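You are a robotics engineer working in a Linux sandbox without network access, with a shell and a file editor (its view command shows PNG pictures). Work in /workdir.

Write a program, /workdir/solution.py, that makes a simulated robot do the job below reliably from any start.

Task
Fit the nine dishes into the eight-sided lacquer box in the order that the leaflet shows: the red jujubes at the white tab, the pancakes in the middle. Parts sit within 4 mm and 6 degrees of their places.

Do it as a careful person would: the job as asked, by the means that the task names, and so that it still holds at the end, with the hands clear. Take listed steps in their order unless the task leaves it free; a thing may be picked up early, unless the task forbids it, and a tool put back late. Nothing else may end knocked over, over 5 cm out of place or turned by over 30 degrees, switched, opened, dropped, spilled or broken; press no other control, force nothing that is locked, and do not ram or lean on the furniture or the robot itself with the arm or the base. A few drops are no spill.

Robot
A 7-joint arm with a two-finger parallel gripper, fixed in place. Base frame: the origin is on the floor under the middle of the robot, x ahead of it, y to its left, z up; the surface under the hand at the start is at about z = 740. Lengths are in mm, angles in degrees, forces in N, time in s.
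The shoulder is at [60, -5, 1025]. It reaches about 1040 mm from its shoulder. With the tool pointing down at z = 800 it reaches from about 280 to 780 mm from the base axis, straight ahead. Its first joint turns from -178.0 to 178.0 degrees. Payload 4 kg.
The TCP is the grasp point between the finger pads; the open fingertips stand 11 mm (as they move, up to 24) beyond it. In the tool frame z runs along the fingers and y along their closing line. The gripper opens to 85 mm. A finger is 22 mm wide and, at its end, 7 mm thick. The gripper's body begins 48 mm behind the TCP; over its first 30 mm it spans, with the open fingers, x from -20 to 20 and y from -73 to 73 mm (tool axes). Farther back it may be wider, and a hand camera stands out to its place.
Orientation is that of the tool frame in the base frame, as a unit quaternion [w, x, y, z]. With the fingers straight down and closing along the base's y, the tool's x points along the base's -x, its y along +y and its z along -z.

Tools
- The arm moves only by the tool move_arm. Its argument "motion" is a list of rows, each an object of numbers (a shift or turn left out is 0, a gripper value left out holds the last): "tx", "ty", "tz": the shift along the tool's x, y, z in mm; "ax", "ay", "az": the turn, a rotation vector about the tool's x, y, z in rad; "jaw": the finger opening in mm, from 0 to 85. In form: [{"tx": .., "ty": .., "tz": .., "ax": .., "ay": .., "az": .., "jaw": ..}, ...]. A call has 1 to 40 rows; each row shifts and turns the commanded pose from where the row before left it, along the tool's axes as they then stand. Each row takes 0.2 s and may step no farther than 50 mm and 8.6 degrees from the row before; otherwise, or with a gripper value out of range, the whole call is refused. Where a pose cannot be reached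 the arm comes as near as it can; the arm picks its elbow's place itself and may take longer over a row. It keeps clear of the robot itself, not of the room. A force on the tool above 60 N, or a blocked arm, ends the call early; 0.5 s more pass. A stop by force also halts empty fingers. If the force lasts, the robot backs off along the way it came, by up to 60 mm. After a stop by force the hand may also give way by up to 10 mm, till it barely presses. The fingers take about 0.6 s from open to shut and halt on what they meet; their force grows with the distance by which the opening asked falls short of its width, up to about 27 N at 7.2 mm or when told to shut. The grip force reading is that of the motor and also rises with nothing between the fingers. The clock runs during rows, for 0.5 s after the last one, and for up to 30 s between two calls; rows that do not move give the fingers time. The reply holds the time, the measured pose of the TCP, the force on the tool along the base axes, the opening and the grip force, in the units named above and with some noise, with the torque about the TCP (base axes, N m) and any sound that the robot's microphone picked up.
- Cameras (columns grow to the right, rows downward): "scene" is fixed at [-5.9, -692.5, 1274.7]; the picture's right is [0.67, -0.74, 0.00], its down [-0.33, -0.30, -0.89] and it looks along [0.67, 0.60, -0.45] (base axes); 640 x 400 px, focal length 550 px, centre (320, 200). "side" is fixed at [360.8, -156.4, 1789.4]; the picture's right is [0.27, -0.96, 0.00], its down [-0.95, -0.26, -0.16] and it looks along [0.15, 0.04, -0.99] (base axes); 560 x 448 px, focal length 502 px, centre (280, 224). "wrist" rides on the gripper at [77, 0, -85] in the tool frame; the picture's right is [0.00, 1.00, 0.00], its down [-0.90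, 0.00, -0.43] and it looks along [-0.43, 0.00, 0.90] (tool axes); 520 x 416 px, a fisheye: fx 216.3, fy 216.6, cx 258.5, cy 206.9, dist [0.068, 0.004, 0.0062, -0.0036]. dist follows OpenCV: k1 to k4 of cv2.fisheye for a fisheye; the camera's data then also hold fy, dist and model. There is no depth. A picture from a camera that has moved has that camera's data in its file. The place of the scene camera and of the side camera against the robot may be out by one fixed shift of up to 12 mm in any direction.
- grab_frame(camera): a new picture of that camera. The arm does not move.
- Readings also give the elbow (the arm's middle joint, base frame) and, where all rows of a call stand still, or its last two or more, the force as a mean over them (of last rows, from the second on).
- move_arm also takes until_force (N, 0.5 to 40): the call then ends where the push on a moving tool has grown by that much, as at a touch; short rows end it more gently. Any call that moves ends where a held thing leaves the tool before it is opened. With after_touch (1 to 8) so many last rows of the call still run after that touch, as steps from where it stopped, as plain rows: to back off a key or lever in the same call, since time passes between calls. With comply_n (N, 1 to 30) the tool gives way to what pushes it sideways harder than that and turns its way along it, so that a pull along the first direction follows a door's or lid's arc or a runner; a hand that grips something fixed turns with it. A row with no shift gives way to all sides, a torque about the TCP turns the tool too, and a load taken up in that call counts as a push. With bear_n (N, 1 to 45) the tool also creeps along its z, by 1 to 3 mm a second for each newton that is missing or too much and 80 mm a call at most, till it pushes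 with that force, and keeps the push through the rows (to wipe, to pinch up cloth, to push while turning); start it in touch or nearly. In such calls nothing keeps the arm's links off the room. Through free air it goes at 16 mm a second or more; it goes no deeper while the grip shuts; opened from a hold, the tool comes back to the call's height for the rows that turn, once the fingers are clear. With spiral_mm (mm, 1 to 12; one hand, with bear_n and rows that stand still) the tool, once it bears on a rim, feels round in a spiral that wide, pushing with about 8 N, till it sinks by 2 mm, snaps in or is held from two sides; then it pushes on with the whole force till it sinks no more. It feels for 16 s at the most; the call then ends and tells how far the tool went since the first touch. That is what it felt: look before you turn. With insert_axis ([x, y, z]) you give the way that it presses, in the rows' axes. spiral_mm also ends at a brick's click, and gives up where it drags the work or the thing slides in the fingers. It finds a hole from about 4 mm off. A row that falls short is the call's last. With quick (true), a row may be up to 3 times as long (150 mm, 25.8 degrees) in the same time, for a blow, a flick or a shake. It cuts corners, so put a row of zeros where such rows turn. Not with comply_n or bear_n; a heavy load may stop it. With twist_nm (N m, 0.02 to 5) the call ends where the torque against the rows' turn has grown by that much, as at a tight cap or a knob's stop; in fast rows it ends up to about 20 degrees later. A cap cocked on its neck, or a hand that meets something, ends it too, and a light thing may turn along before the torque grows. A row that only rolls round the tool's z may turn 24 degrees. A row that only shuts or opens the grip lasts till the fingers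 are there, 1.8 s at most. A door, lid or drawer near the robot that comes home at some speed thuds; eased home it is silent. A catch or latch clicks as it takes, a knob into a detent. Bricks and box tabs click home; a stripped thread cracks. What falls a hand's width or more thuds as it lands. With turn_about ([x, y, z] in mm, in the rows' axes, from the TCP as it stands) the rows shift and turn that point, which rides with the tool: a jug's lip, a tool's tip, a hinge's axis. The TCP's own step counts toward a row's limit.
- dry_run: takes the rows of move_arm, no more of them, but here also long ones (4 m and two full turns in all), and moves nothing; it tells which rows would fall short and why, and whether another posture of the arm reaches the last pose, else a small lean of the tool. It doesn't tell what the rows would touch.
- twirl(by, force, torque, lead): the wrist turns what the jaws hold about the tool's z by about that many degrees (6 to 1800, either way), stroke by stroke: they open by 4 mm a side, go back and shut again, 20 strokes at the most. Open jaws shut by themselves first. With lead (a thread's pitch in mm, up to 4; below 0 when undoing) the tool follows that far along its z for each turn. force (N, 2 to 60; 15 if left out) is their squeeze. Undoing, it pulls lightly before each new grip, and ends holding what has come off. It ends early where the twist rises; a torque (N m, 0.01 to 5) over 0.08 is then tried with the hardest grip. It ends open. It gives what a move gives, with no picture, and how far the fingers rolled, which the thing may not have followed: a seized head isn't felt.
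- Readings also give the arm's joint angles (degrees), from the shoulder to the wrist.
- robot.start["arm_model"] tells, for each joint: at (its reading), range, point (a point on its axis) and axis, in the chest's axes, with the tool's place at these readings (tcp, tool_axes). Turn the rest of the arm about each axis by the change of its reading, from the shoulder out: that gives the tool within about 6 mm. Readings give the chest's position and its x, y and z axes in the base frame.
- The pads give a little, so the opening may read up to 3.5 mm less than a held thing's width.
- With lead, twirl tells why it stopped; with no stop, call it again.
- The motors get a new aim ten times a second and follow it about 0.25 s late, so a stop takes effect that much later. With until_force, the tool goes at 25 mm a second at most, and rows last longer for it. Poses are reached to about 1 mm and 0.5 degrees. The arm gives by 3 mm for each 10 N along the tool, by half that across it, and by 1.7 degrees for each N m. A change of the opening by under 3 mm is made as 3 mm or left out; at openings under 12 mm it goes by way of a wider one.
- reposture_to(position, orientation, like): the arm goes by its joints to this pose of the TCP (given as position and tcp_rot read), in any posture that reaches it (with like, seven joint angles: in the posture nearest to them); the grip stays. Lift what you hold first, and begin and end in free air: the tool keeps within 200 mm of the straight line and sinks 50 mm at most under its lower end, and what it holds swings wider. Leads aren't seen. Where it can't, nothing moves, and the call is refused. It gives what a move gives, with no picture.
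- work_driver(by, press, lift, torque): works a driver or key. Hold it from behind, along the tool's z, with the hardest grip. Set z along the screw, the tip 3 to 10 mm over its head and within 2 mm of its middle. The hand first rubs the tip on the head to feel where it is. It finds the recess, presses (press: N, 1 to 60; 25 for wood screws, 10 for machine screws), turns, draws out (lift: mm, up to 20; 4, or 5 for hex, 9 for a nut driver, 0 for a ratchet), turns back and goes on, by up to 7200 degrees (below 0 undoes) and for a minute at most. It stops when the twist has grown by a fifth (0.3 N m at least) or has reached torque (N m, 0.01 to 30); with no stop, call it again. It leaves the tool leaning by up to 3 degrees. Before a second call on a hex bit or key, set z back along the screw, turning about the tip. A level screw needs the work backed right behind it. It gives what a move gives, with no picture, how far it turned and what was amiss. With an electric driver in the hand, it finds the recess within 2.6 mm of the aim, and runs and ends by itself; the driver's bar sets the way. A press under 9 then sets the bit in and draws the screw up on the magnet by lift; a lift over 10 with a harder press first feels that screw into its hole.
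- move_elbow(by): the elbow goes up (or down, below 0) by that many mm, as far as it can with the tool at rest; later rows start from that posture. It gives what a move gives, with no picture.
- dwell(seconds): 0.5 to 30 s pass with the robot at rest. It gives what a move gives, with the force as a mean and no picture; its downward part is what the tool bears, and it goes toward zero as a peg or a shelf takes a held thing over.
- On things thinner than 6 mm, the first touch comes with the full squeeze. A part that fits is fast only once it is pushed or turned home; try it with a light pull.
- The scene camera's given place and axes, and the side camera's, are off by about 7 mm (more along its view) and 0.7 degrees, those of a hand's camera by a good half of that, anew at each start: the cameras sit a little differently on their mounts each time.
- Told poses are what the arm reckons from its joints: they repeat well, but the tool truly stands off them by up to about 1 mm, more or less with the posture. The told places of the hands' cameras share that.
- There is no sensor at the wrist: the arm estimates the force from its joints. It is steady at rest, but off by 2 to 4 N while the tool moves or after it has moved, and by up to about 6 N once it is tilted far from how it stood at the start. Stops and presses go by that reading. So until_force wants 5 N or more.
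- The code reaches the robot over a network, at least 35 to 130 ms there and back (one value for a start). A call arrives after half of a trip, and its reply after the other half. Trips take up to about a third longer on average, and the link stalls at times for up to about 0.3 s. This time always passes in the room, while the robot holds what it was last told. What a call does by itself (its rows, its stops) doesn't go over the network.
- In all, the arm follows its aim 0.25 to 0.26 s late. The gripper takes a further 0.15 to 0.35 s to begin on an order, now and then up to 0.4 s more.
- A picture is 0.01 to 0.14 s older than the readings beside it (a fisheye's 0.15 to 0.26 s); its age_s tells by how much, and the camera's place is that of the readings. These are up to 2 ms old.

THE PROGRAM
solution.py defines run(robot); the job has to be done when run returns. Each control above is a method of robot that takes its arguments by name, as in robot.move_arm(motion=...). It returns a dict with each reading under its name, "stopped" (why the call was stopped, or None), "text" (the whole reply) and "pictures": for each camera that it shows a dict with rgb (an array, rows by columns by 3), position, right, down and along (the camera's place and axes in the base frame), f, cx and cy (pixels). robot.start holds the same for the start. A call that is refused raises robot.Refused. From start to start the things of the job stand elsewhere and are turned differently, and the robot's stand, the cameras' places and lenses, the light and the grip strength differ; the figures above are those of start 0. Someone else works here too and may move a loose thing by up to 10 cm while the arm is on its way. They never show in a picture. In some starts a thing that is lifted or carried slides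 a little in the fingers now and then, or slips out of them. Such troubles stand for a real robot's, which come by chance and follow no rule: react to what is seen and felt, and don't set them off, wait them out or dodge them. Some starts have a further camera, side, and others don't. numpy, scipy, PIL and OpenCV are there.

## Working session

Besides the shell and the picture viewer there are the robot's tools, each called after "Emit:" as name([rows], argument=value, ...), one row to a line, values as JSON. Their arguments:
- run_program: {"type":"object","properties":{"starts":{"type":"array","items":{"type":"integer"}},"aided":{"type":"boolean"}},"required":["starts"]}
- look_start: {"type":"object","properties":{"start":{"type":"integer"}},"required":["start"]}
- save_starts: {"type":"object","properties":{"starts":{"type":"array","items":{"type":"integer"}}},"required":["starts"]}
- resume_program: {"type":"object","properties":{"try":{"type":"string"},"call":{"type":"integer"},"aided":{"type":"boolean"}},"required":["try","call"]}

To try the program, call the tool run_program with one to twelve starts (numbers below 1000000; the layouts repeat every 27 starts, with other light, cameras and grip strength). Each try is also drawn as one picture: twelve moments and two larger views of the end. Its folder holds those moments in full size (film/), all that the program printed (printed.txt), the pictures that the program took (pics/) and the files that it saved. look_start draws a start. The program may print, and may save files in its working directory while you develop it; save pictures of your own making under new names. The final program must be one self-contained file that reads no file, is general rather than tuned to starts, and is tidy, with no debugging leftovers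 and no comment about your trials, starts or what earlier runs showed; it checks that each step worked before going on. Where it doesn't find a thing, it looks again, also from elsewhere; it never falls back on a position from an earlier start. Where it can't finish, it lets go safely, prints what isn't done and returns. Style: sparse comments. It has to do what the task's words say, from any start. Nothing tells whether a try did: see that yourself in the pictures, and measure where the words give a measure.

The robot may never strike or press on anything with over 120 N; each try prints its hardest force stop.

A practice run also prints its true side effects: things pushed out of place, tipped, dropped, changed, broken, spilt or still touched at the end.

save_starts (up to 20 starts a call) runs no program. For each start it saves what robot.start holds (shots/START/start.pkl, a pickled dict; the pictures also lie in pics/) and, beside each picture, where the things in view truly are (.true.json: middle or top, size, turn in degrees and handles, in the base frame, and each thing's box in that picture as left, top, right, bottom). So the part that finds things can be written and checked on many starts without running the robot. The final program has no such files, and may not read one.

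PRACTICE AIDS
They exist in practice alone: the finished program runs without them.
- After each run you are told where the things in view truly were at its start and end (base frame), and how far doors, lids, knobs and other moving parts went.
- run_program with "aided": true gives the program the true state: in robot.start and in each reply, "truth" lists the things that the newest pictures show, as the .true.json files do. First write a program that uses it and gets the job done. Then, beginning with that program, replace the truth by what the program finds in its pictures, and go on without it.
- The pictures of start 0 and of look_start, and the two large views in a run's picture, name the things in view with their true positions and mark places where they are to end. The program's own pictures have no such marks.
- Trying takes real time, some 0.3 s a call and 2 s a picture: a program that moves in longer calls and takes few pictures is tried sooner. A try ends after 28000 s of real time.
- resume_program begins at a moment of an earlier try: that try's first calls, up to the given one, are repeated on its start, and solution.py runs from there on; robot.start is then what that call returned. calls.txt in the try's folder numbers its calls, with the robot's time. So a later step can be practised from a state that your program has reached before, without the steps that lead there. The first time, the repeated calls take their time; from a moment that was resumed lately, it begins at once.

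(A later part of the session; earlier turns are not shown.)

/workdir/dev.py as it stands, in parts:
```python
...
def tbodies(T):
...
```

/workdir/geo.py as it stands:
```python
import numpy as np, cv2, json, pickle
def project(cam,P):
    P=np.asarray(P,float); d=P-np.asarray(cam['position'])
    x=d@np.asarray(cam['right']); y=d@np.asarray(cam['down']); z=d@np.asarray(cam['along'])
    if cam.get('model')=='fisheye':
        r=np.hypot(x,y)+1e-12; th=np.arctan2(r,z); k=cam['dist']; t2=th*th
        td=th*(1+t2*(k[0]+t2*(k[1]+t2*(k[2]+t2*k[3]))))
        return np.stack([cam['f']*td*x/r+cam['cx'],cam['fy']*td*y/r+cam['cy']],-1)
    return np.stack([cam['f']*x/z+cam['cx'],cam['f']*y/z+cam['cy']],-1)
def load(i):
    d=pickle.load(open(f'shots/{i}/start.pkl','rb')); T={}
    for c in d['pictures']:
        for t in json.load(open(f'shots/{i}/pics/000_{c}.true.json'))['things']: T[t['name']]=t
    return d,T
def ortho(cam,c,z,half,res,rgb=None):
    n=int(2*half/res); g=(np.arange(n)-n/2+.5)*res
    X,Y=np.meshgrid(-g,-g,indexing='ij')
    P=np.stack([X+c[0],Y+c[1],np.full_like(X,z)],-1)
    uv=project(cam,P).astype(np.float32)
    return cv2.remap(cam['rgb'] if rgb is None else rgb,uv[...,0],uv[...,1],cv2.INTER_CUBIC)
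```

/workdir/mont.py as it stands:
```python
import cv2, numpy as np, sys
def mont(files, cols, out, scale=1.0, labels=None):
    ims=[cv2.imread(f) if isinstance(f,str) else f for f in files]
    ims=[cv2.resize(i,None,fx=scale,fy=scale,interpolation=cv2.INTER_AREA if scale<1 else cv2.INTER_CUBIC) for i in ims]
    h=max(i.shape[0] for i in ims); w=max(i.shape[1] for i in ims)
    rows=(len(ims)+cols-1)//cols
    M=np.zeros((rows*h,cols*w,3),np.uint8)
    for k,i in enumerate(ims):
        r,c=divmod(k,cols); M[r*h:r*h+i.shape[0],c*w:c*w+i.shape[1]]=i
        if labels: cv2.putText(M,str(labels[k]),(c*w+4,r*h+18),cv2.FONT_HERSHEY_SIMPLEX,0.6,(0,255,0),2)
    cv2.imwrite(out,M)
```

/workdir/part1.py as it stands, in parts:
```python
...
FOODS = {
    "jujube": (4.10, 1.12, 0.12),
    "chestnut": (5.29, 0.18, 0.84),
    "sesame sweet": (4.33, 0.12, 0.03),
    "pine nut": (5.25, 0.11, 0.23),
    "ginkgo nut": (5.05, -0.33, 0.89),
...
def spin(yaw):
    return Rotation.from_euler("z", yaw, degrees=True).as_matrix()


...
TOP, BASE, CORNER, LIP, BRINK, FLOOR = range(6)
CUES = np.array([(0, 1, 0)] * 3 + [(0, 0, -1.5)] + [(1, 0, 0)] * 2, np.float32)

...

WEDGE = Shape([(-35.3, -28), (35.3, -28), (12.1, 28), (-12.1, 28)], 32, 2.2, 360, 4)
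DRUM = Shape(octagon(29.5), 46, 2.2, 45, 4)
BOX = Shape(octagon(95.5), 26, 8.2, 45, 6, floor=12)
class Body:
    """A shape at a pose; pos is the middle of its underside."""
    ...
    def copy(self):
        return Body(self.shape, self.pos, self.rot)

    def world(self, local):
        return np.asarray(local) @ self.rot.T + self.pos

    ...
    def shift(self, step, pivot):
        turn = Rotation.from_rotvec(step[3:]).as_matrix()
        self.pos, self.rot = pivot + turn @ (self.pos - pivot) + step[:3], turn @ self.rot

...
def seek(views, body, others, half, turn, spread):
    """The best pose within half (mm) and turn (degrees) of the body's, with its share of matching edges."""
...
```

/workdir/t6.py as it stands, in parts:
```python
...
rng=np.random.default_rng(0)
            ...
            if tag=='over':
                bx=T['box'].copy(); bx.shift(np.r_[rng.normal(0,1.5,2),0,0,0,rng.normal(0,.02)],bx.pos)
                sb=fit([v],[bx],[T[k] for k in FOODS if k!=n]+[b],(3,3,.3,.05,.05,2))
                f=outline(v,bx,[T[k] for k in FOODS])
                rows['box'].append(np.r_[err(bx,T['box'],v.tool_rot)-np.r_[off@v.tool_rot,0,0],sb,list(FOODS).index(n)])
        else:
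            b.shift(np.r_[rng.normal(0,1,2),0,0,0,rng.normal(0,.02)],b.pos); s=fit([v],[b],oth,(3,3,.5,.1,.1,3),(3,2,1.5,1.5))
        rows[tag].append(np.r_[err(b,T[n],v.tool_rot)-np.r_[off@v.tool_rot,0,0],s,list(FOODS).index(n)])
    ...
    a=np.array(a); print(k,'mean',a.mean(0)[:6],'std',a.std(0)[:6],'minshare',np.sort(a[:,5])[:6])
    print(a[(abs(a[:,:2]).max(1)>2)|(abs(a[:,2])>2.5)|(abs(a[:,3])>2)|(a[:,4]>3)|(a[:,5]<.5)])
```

View /workdir/v/a.png

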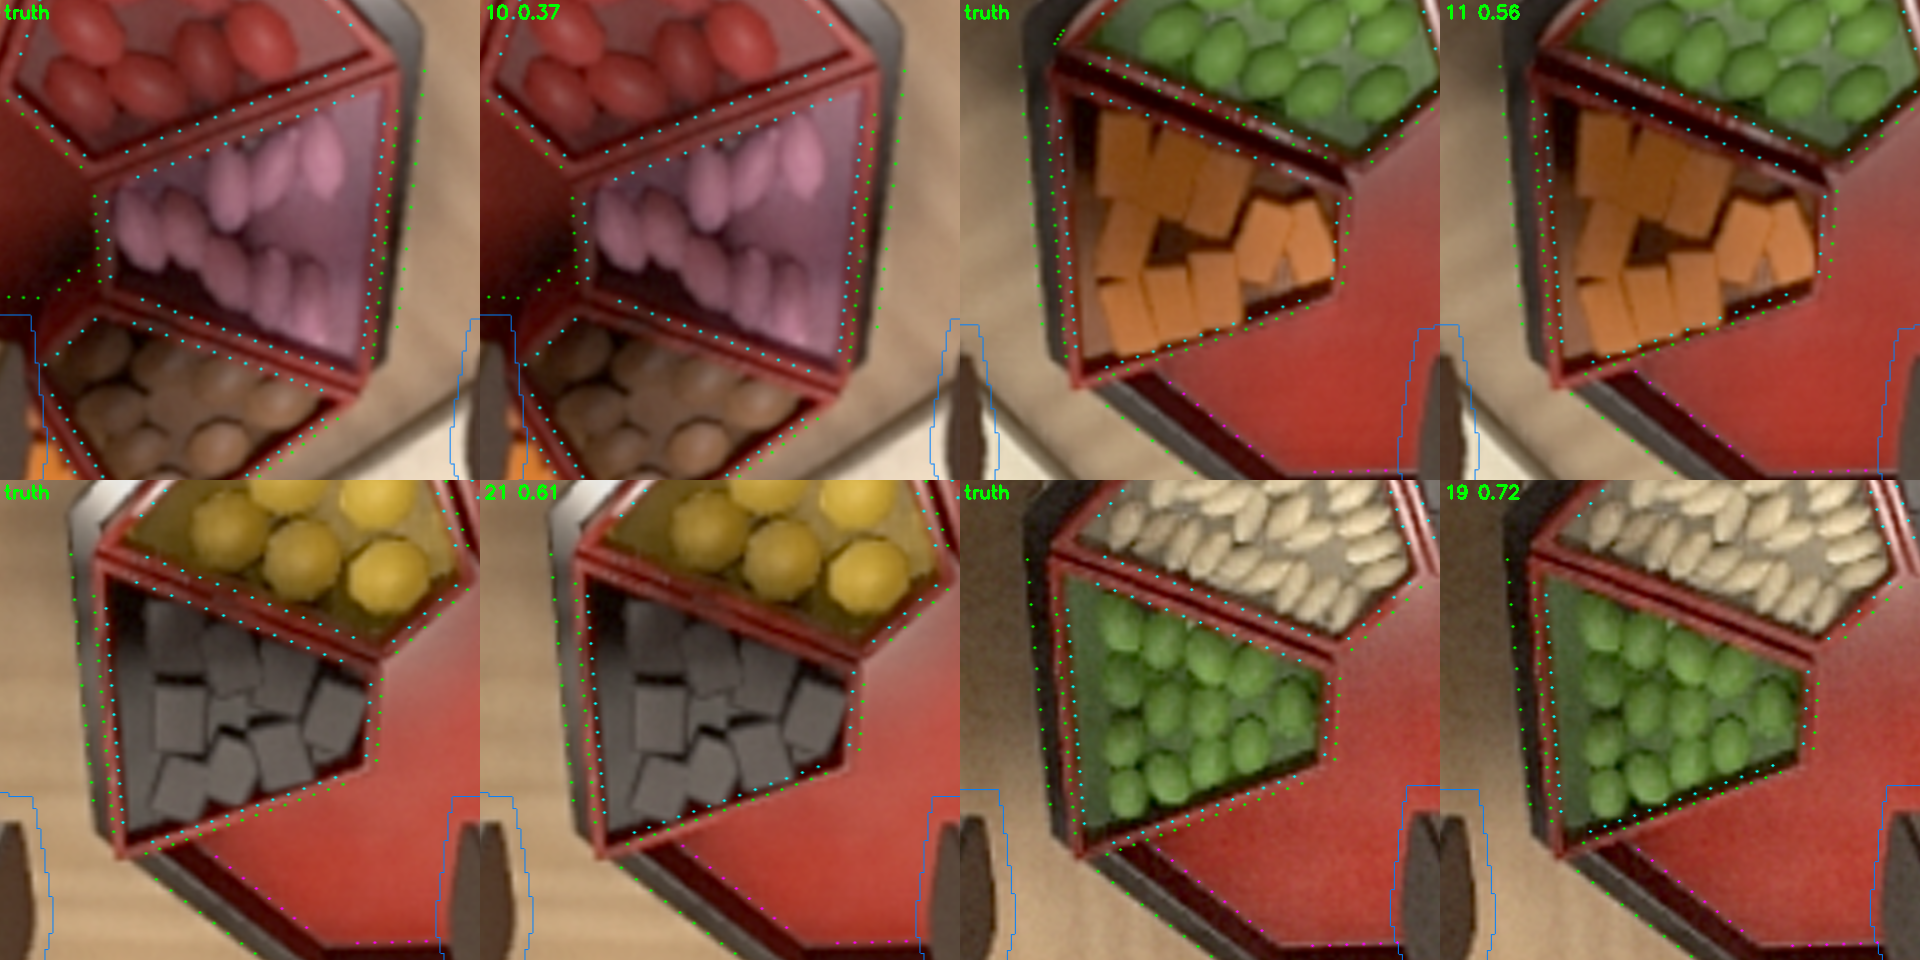

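```bash
cd /workdir && sed -i 's/CUES = np.array(\[(0, 1, 0)\] \* 3/CUES = np.array([(0, 0.8, -0.8)] * 3/; s/32, 2.2, 360, 4)/32, 3.0, 360, 4)/; s/46, 2.2, 45, 4)/46, 2.8, 45, 4)/' part1.py && sed -i 's/|(a\[:,5\]<.5)/|(a[:,5]<.35)/' t6.py && python3 t2.py; python3 t6.py
```

```text
W top 14926 [ 0.2 -0. ] mad 0.21 inl 0.96 w 0.99
W bot 12771 [ 0.1  -0.18] mad 0.18 inl 0.94 w 0.96
W vert 7887 [-0.17  0.  ] mad 0.17 inl 0.98 w 0.99
W lip 23031 [-0.28 -0.56] mad 0.42 inl 0.74 w 0.83
D top 1867 [0.09 0.34] mad 0.22 inl 0.94 w 0.95
D bot 1966 [0.14 0.15] mad 0.17 inl 0.93 w 0.94
D vert 1465 [-0.02  0.  ] mad 0.22 inl 0.84 w 0.89
D lip 2887 [-0.09 -0.22] mad 0.5 inl 0.79 w 0.97
B top 8582 [-0.09 -0.01] mad 0.18 inl 0.97 w 0.97
B bot 2608 [0.19 0.45] mad 0.19 inl 0.84 w 0.84
B vert 329 [-0.25 -0.  ] mad 0.24 inl 0.88 w 0.86
B brink 2087 [-0.23 -0.63] mad 0.24 inl 0.89 w 0.93
B floor 7561 [-0.92  1.38] mad 0.18 inl 0.99 w 1.0
[np.float64(0.4), np.float64(0.3), np.float64(0.24), np.float64(0.5), np.float64(0.29), np.float64(0.38), np.float64(0.32), np.float64(0.31), np.float64(0.33)]
[np.float64(3.1), np.float64(3.8), np.float64(-6.6), np.float64(-5.1), np.float64(-4.7), np.float64(6.2), np.float64(-1.5), np.float64(-0.4), np.float64(1.9)]
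start10 hover [ 0.12 -0.11 -0.3 ] lift [ 0.62 -0.15 -0.46] over [ 0.12 -0.16 -0.55] box [-0.21  0.12 -0.12] after [ 0.01  0.07 -0.17]
start11 hover [ 0.28 -0.17 -0.29] lift [ 0.65 -0.2  -0.82] over [-0.09  0.04 -0.39] box [ 0.03  0.24 -0.11] after [ 0.25 -0.59 -0.11]
start19 hover [ 0.16  0.04 -0.17] lift [ 0.31  0.15 -0.34] over [ 0.49 -0.17 -0.49] box [-0.12  0.3  -0.06] after [ 0.13 -0.59 -0.1 ]
start20 hover [ 0.41  0.08 -0.17] lift [ 0.27  0.07 -0.25] over [-0.01 -0.11 -0.26] box [ 0.09  0.16 -0.07] after [ 0.57 -0.19 -0.14]
start21 hover [-0.18  0.18 -0.12] lift [ 0.13  0.16 -0.21] over [ 0.48  0.49 -0.45] box [-0.01  0.06 -0.07] after [ 0.06  0.65 -0.14]
start22 hover [-0.25 -0.16 -0.22] lift [-0.17 -0.37 -0.23] over [-0.29  0.14 -0.59] box [-0.96  0.67 -0.09] after [-0.22 -0.63 -0.15]
start24 hover [ 0.04  0.05 -0.17] lift [-0.04 -0.08 -0.11] over [ 0.22  0.06 -0.21] box [-0.07 -0.05 -0.03] after [ 0.07  0.09 -0.16]
start8 hover [-0.39 -0.01 -0.28] lift [ 0.01 -0.1  -0.44] over [ 0.42  0.26 -0.68] box [ 0.06  0.24 -0.09] after [ 0.36  0.02 -0.08]
start25 hover [ 0.12  0.15 -0.14] lift [ 0.1   0.34 -0.4 ] over [ 0.5   0.01 -0.63] box [ 0.17  0.35 -0.01] after [ 0.06  0.07 -0.2 ]
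hover mean [ 0.04 -0.   -0.21 -0.09  0.    0.93] std [0.54 0.42 0.16 0.33 0.   0.07] minshare [0.74 0.75 0.75 0.76 0.77 0.78]
[]
lift mean [ 0.22 -0.03 -0.37 -0.02  0.68  0.91] std [0.67 0.61 0.67 0.27 0.33 0.08] minshare [0.34 0.66 0.77 0.82 0.85 0.85]
[[ 3.27 -3.51 -4.98 -0.86  1.25  0.34  8.   11.  ]]
over mean [ 0.21  0.06 -0.47 -0.06  0.75  0.74] std [0.87 0.54 0.97 0.27 0.46 0.11] minshare [0.51 0.55 0.56 0.56 0.56 0.57]
[[ 0.95 -0.35 -2.61 -0.28  1.62  0.57  6.   11.  ]
 [ 2.25 -0.71 -2.02  0.06  0.56  0.75  8.   19.  ]
 [ 1.85 -0.3  -3.13 -0.29  0.76  0.55  8.   20.  ]
 [ 0.99 -0.09 -2.52  0.02  0.79  0.71  8.   22.  ]
 [ 1.59 -0.48 -2.84  0.07  0.87  0.7   8.    8.  ]]
box mean [-0.12  0.23 -0.07 -0.11  0.01  0.9 ] std [0.83 0.74 0.12 0.31 0.   0.14] minshare [0.   0.52 0.67 0.67 0.73 0.74]
[[-2.75  2.67 -0.   -0.04  0.    0.52  8.   19.  ]
 [-6.38  4.34  0.03  0.12  0.    0.    7.   22.  ]]
after mean [ 0.14 -0.12 -0.14  0.25  0.    0.56] std [0.95 1.12 0.1  1.   0.   0.11] minshare [0.36 0.36 0.37 0.37 0.37 0.39]
[[-0.77  2.66 -0.11  3.2   0.    0.37  7.   10.  ]
 [ 0.99 -4.29 -0.16  0.09  0.01  0.45  5.   11.  ]
 [ 2.17 -0.16 -0.1   1.04  0.    0.45  0.   19.  ]
 [-0.27 -0.13  0.16  2.56  0.    0.65  2.   19.  ]
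 [-0.56 -4.66 -0.02  0.44  0.    0.37  7.   19.  ]
 [ 3.78 -0.15 -0.03  1.88  0.    0.36  1.   20.  ]
 [ 0.37 -1.31 -0.12  4.89  0.    0.37  3.   21.  ]
 [-1.95  4.77 -0.07 -0.32  0.    0.36  7.   21.  ]
 [-0.88 -0.04  0.05  2.22  0.01  0.58  2.   22.  ]
 [ 0.94 -3.91 -0.11 -0.34  0.    0.43  7.   22.  ]
 [ 3.54  0.14 -0.07 -0.19  0.    0.48  4.    8.  ]]
```

```bash
cd /workdir && python3 - <<'EOF'
s=open('t6.py').read()
s=s.replace("""                bx=T['box'].copy(); bx.shift(np.r_[rng.normal(0,1.5,2),0,0,0,rng.normal(0,.02)],bx.pos)
                sb=fit([v],[bx],[T[k] for k in FOODS if k!=n]+[b],(3,3,.3,.05,.05,2))
""","""                bx=T['box'].copy(); bx.shift(np.r_[rng.normal(0,.7,2),0,0,0,rng.normal(0,.01)],bx.pos)
                i=list(FOODS).index(n); G=[Body(WEDGE,bx.world(spin(45*k)@[0,-59.5,12]),spin(45*k)@bx.rot) for k in range(i)]
                sb=fit([v],[bx]+G,[T[k] for k in list(FOODS)[i+1:]]+[b],(2,2,.3,.05,.05,1),(4,3,2,1.5))
""")
s=s.replace("s=fit([v],[b],oth,(3,3,.5,.1,.1,3),(3,2,1.5,1.5))","s,b=seek([v],b,oth,6,7.5,(2,2,.5,.1,.1,3))")
open('t6.py','w').write(s)
EOF
python3 t6.py | tail -n 22
```

```text
 [ 1.59 -0.48 -2.84  0.07  0.87  0.7   8.    8.  ]]
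box mean [-0.04  0.04 -0.14 -0.18  0.01  0.77] std [0.38 0.45 0.17 0.29 0.01 0.11] minshare [0.56 0.59 0.6  0.61 0.62 0.62]
[]
after mean [ 0.16 -0.01 -0.13  0.11  0.    0.59] std [0.88 0.44 0.11 1.4  0.   0.1 ] minshare [0.4  0.41 0.42 0.43 0.43 0.44]
[[ 0.41 -0.29  0.06 -3.15  0.01  0.61  6.   11.  ]
 [ 0.17 -0.3   0.06  2.35  0.    0.54  7.   11.  ]
 [ 2.19 -0.13 -0.1   1.03  0.    0.45  0.   19.  ]
 [-0.31  0.01  0.11  3.72  0.    0.65  2.   19.  ]
 [-0.32 -0.33 -0.1   2.12  0.    0.71  3.   19.  ]
 [ 1.55 -0.18 -0.07  3.28  0.    0.58  5.   19.  ]
 [ 2.14 -1.05  0.01 -0.09  0.    0.87  6.   19.  ]
 [ 3.1  -0.71  0.07  1.96  0.    0.7   7.   19.  ]
 [ 0.93  0.1  -0.16 -3.66  0.    0.57  8.   19.  ]
 [-0.35 -0.31 -0.21 -2.13  0.    0.53  6.   20.  ]
 [ 2.22  0.57  0.28 -0.13  0.    0.63  5.   21.  ]
 [-0.94 -0.02  0.08  2.28  0.01  0.58  2.   22.  ]
 [ 0.7  -0.73 -0.02 -2.63  0.    0.6   6.   22.  ]
 [-0.96 -0.64 -0.23 -3.39  0.    0.53  8.   22.  ]
 [ 0.28  1.31 -0.23 -2.3   0.    0.44  4.   24.  ]
 [ 0.17 -0.06 -0.16 -3.18  0.    0.66  8.   24.  ]
 [ 2.28  0.06  0.04 -0.33  0.    0.74  6.    8.  ]
 [ 0.42  0.41 -0.34  2.33  0.01  0.64  8.   25.  ]]
```

```bash
cd /workdir && grep -h -B7 "^LOST" runs/006_start11/printed.txt runs/006_start20/printed.txt | cut -c1-170 | grep -v "^ jaw" | head -40; grep -h "REL.* lost" runs/006_*/printed.txt; echo; grep -c . runs/007_start11/printed.txt; grep -i -n "left\|lost" runs/007_*/printed.txt | cut -c1-220 | head -12
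python3 - <<'EOF'
exec(open('dev.py').read())
from geo import load
out=[]
for i in range(27):
    d,T=load(i); L=T['platter leaflet']; B=tbodies(T); R=spin(L['yaw'])
    def clear(P):
        l=(P-np.array([*L['centre'][:2],740]))@R; a=np.radians(27)
        n=(l[1]+96.5)*-np.cos(a)+l[2]*np.sin(a)
        return np.hypot(max(n,0),max(abs(l[0])-210,0)) if abs(l[0])>210 else n
    m=[]
    for k in FOODS:
        if k in B:
            b=B[k]; m+=[(round(clear(b.top+[0,0,5+85]+s*77*b.rot[:,0])),k[:4]) for s in(1,-1)]
    out.append((i,min(m),round(clear(B['box'].top*[1,1,0]+[0,0,874]+97*R[:,1]))))
print(out)
EOF
```

```text
   REL pancake grip [-0.7  0.8 30.3] tilt 0 yaw 178.0 [610.0, -255.0, 767.0] 58.7 215.8
 [ 610.  -255.   817.2] [43.  0.  0.] err [ 0.  -1.  -0.6] [-0.   0.4  0.1] [-22  67  56] None [0.5, -0.8, -2.3] 58.7 38.6 []
   REL pancake lift [-0.2 -0.  30.6] tilt 1 yaw 178.0 [610.0, -256.0, 786.0] 58.7 217.2
 [ 610.  -255.   847.2] [43.  0.  0.] err [-0.2  0.7  0.1] [-0.1 -0.1 -0.2] [-22  65  56] stopped in row 2: the held thing left the tool; the commanded pose is now the me
   REL pancake up [ 8.3 -1.1 80.3] tilt 0 yaw 173.0 [615.0, -248.0, 767.0] 0.0 218.9
 [610.9  58.3 847.2] [54.  0.  0.] err [-0.   0.1 -0.2] [-0.2  0.2 -0.1] [-23  79  34] None [0.6, -1.6, 0.2] 0.0 30.3 []
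   REL pancake over [-246.   182.7   80. ] tilt 0 yaw 173.0 [615.0, -248.0, 767.0] 0.0 222.1
LOST time_s: 222.1
--
   REL pancake grip [-0.5 -0.3 30.7] tilt 0 yaw 173.0 [615.0, -248.0, 767.0] 58.7 230.1
 [ 615.  -248.   817.2] [83.  0.  0.] err [ 0.4  0.3 -0.5] [-0.2  0.  -0.1] [-30  66  90] stopped in row 4: the held thing left the tool; the commanded pose is now the me
   REL pancake lift [ 0.2  4.5 49.7] tilt 0 yaw 174.0 [620.0, -248.0, 767.0] 47.9 231.4
 [ 615.  -248.   847.2] [83.  0.  0.] err [ 0.4  0.  -0.3] [-0.2  0.  -0.1] [-31  64  91] None [-0.4, -0.5, -1.0] 0.0 31.7 []
   REL pancake up [ 0.5  4.3 79.9] tilt 0 yaw 174.0 [620.0, -248.0, 767.0] 0.0 233.0
 [610.9  58.3 847.2] [99.  0.  0.] err [ 0.3  0.  -0.2] [ 0.  -0.2  0.2] [-33  79  73] None [0.2, 0.3, 0.3] 0.0 31.2 []
   REL pancake over [-303.8  -37.9   80.9] tilt 0 yaw 174.0 [620.0, -248.0, 767.0] 0.0 236.3
LOST time_s: 236.3
--
   REL pancake grip [-0.  -0.3 30.7] tilt 0 yaw 174.0 [620.0, -248.0, 767.0] 59.1 244.0
 [ 620.  -248.   817.2] [84.  0.  0.] err [ 0.4 -0.1 -0.3] [ 0.2 -0.   0. ] [-30  64  91] None [1.1, -0.3, -1.3] 59.1 38.3 []
   REL pancake lift [ 0.1 -0.3 30.9] tilt 1 yaw 174.0 [620.0, -248.0, 786.0] 59.1 245.4
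 [ 620.  -248.   847.2] [84.  0.  0.] err [0.1 0.1 0. ] [ 0.1 -0.1  0. ] [-30  63  92] stopped in row 2: the held thing left the tool; the commanded pose is now the measu
   REL pancake up [ 26.3 -26.9  80.2] tilt 0 yaw 153.0 [596.0, -219.0, 767.0] 47.5 246.8
 [610.9  58.3 847.2] [99.  0.  0.] err [-0.9 -0.3  0.1] [-0.1 -0.1 -0.1] [-32  79  73] None [0.2, 0.0, 0.1] 0.0 27.7 []
   REL pancake over [-271.2  -57.7   80.6] tilt 0 yaw 153.0 [596.0, -219.0, 767.0] 0.0 250.1
LOST time_s: 250.1
--
   REL walnut grip [84.7 19.3 21.1] tilt 0 yaw -46.0 [657.0, -211.0, 760.0] 0.0 170.3
 [ 665.  -298.   800.8] [108.   0.   0.] err [ 0.1 -0.3  0.5] [ 0.3  0.1 -0.1] [-30  44 122] None [1.7, -1.0, 0.1] 0.0 35.1 []
   REL walnut lift [85.4 19.7 41.3] tilt 0 yaw -46.0 [657.0, -211.0, 760.0] 0.0 171.7
 [ 665.  -298.   830.8] [108.   0.   0.] err [-0.6  0.  -0.2] [-0.2 -0.  -0.1] [-32  43 122] None [0.4, 0.2, 0.0] 0.0 35.1 []
   REL walnut up [85.  19.8 70.6] tilt 0 yaw -46.0 [657.0, -211.0, 760.0] 0.0 172.9
 [605.1 116.2 830.8] [-2.  0.  0.] err [ 2.2  0.8 -1.5] [-0.1 -0.2  0.3] [ -5  78 -18] None [3.3, 0.0, -0.1] 0.0 35.4 []
   REL walnut over [ 63.1 325.6  69.7] tilt 0 yaw -46.0 [657.0, -211.0, 760.0] 0.0 176.9
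LOST time_s: 176.9
   REL pancake lost [-243.7  185.5  153.3] tilt 0 yaw 173.0 [615.0, -248.0, 767.0] 85.1 223.7
   REL pancake lost [-303.7  -41.2  151.3] tilt 0 yaw 174.0 [620.0, -248.0, 767.0] 85.1 237.8
   REL pancake lost [-271.5  -57.1  152.5] tilt 0 yaw 153.0 [596.0, -219.0, 767.0] 85.1 251.6
   REL walnut lost [ 61.2 325.6 160.5] tilt 0 yaw -46.0 [657.0, -211.0, 760.0] 85.2 178.7

274
runs/007_start11/printed.txt:90: [421.  -31.  840.6] [-47.   0.   0.] err [ 0.6 -0.5  0.3] [ 0.3 -0.1 -0.2] [ -3 119 -43] stopped in row 2: the held thing left the tool; the commanded pose is now the measured one [-0.3, 
runs/007_start11/printed.txt:91:RES pancake 20 ['0,-1/0', '-7,55/0', 'LOST [406.0, -37.0, 763.0]']
runs/007_start20/printed.txt:163: [413.5  56.9 840.6] [59.  0.  0.] err [-0.2  0.1 -0.3] [-0.1 -0.1 -0.2] [-33 119  25] stopped in row 5: the held thing left the tool; the commanded pose is now the measured one [1.6, 1.4
runs/007_start20/printed.txt:164:RES pancake 20 ['-1,-0/0', '0,1/1', '24,52/3', 'LOST [380.0, 105.0, 765.0]']Traceback (most recent call last):
  File "<stdin>", line 5, in <module>
KeyError: 'platter leaflet'
```

```bash
cd /workdir && ls runs/006_start8/film && python3 -c "
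from mont import mont
import glob
f=sorted(glob.glob('runs/006_start8/film/*'))
mont([f[2],f[5]],2,'v/a.png',1.3)"
```

```text
00_0s.png
01_18s.png
02_36s.png
03_54s.png
04_73s.png
05_89s.png
06_100s.png
07_122s.png
08_144s.png
09_171s.png
10_204s.png
11_237s.png
```

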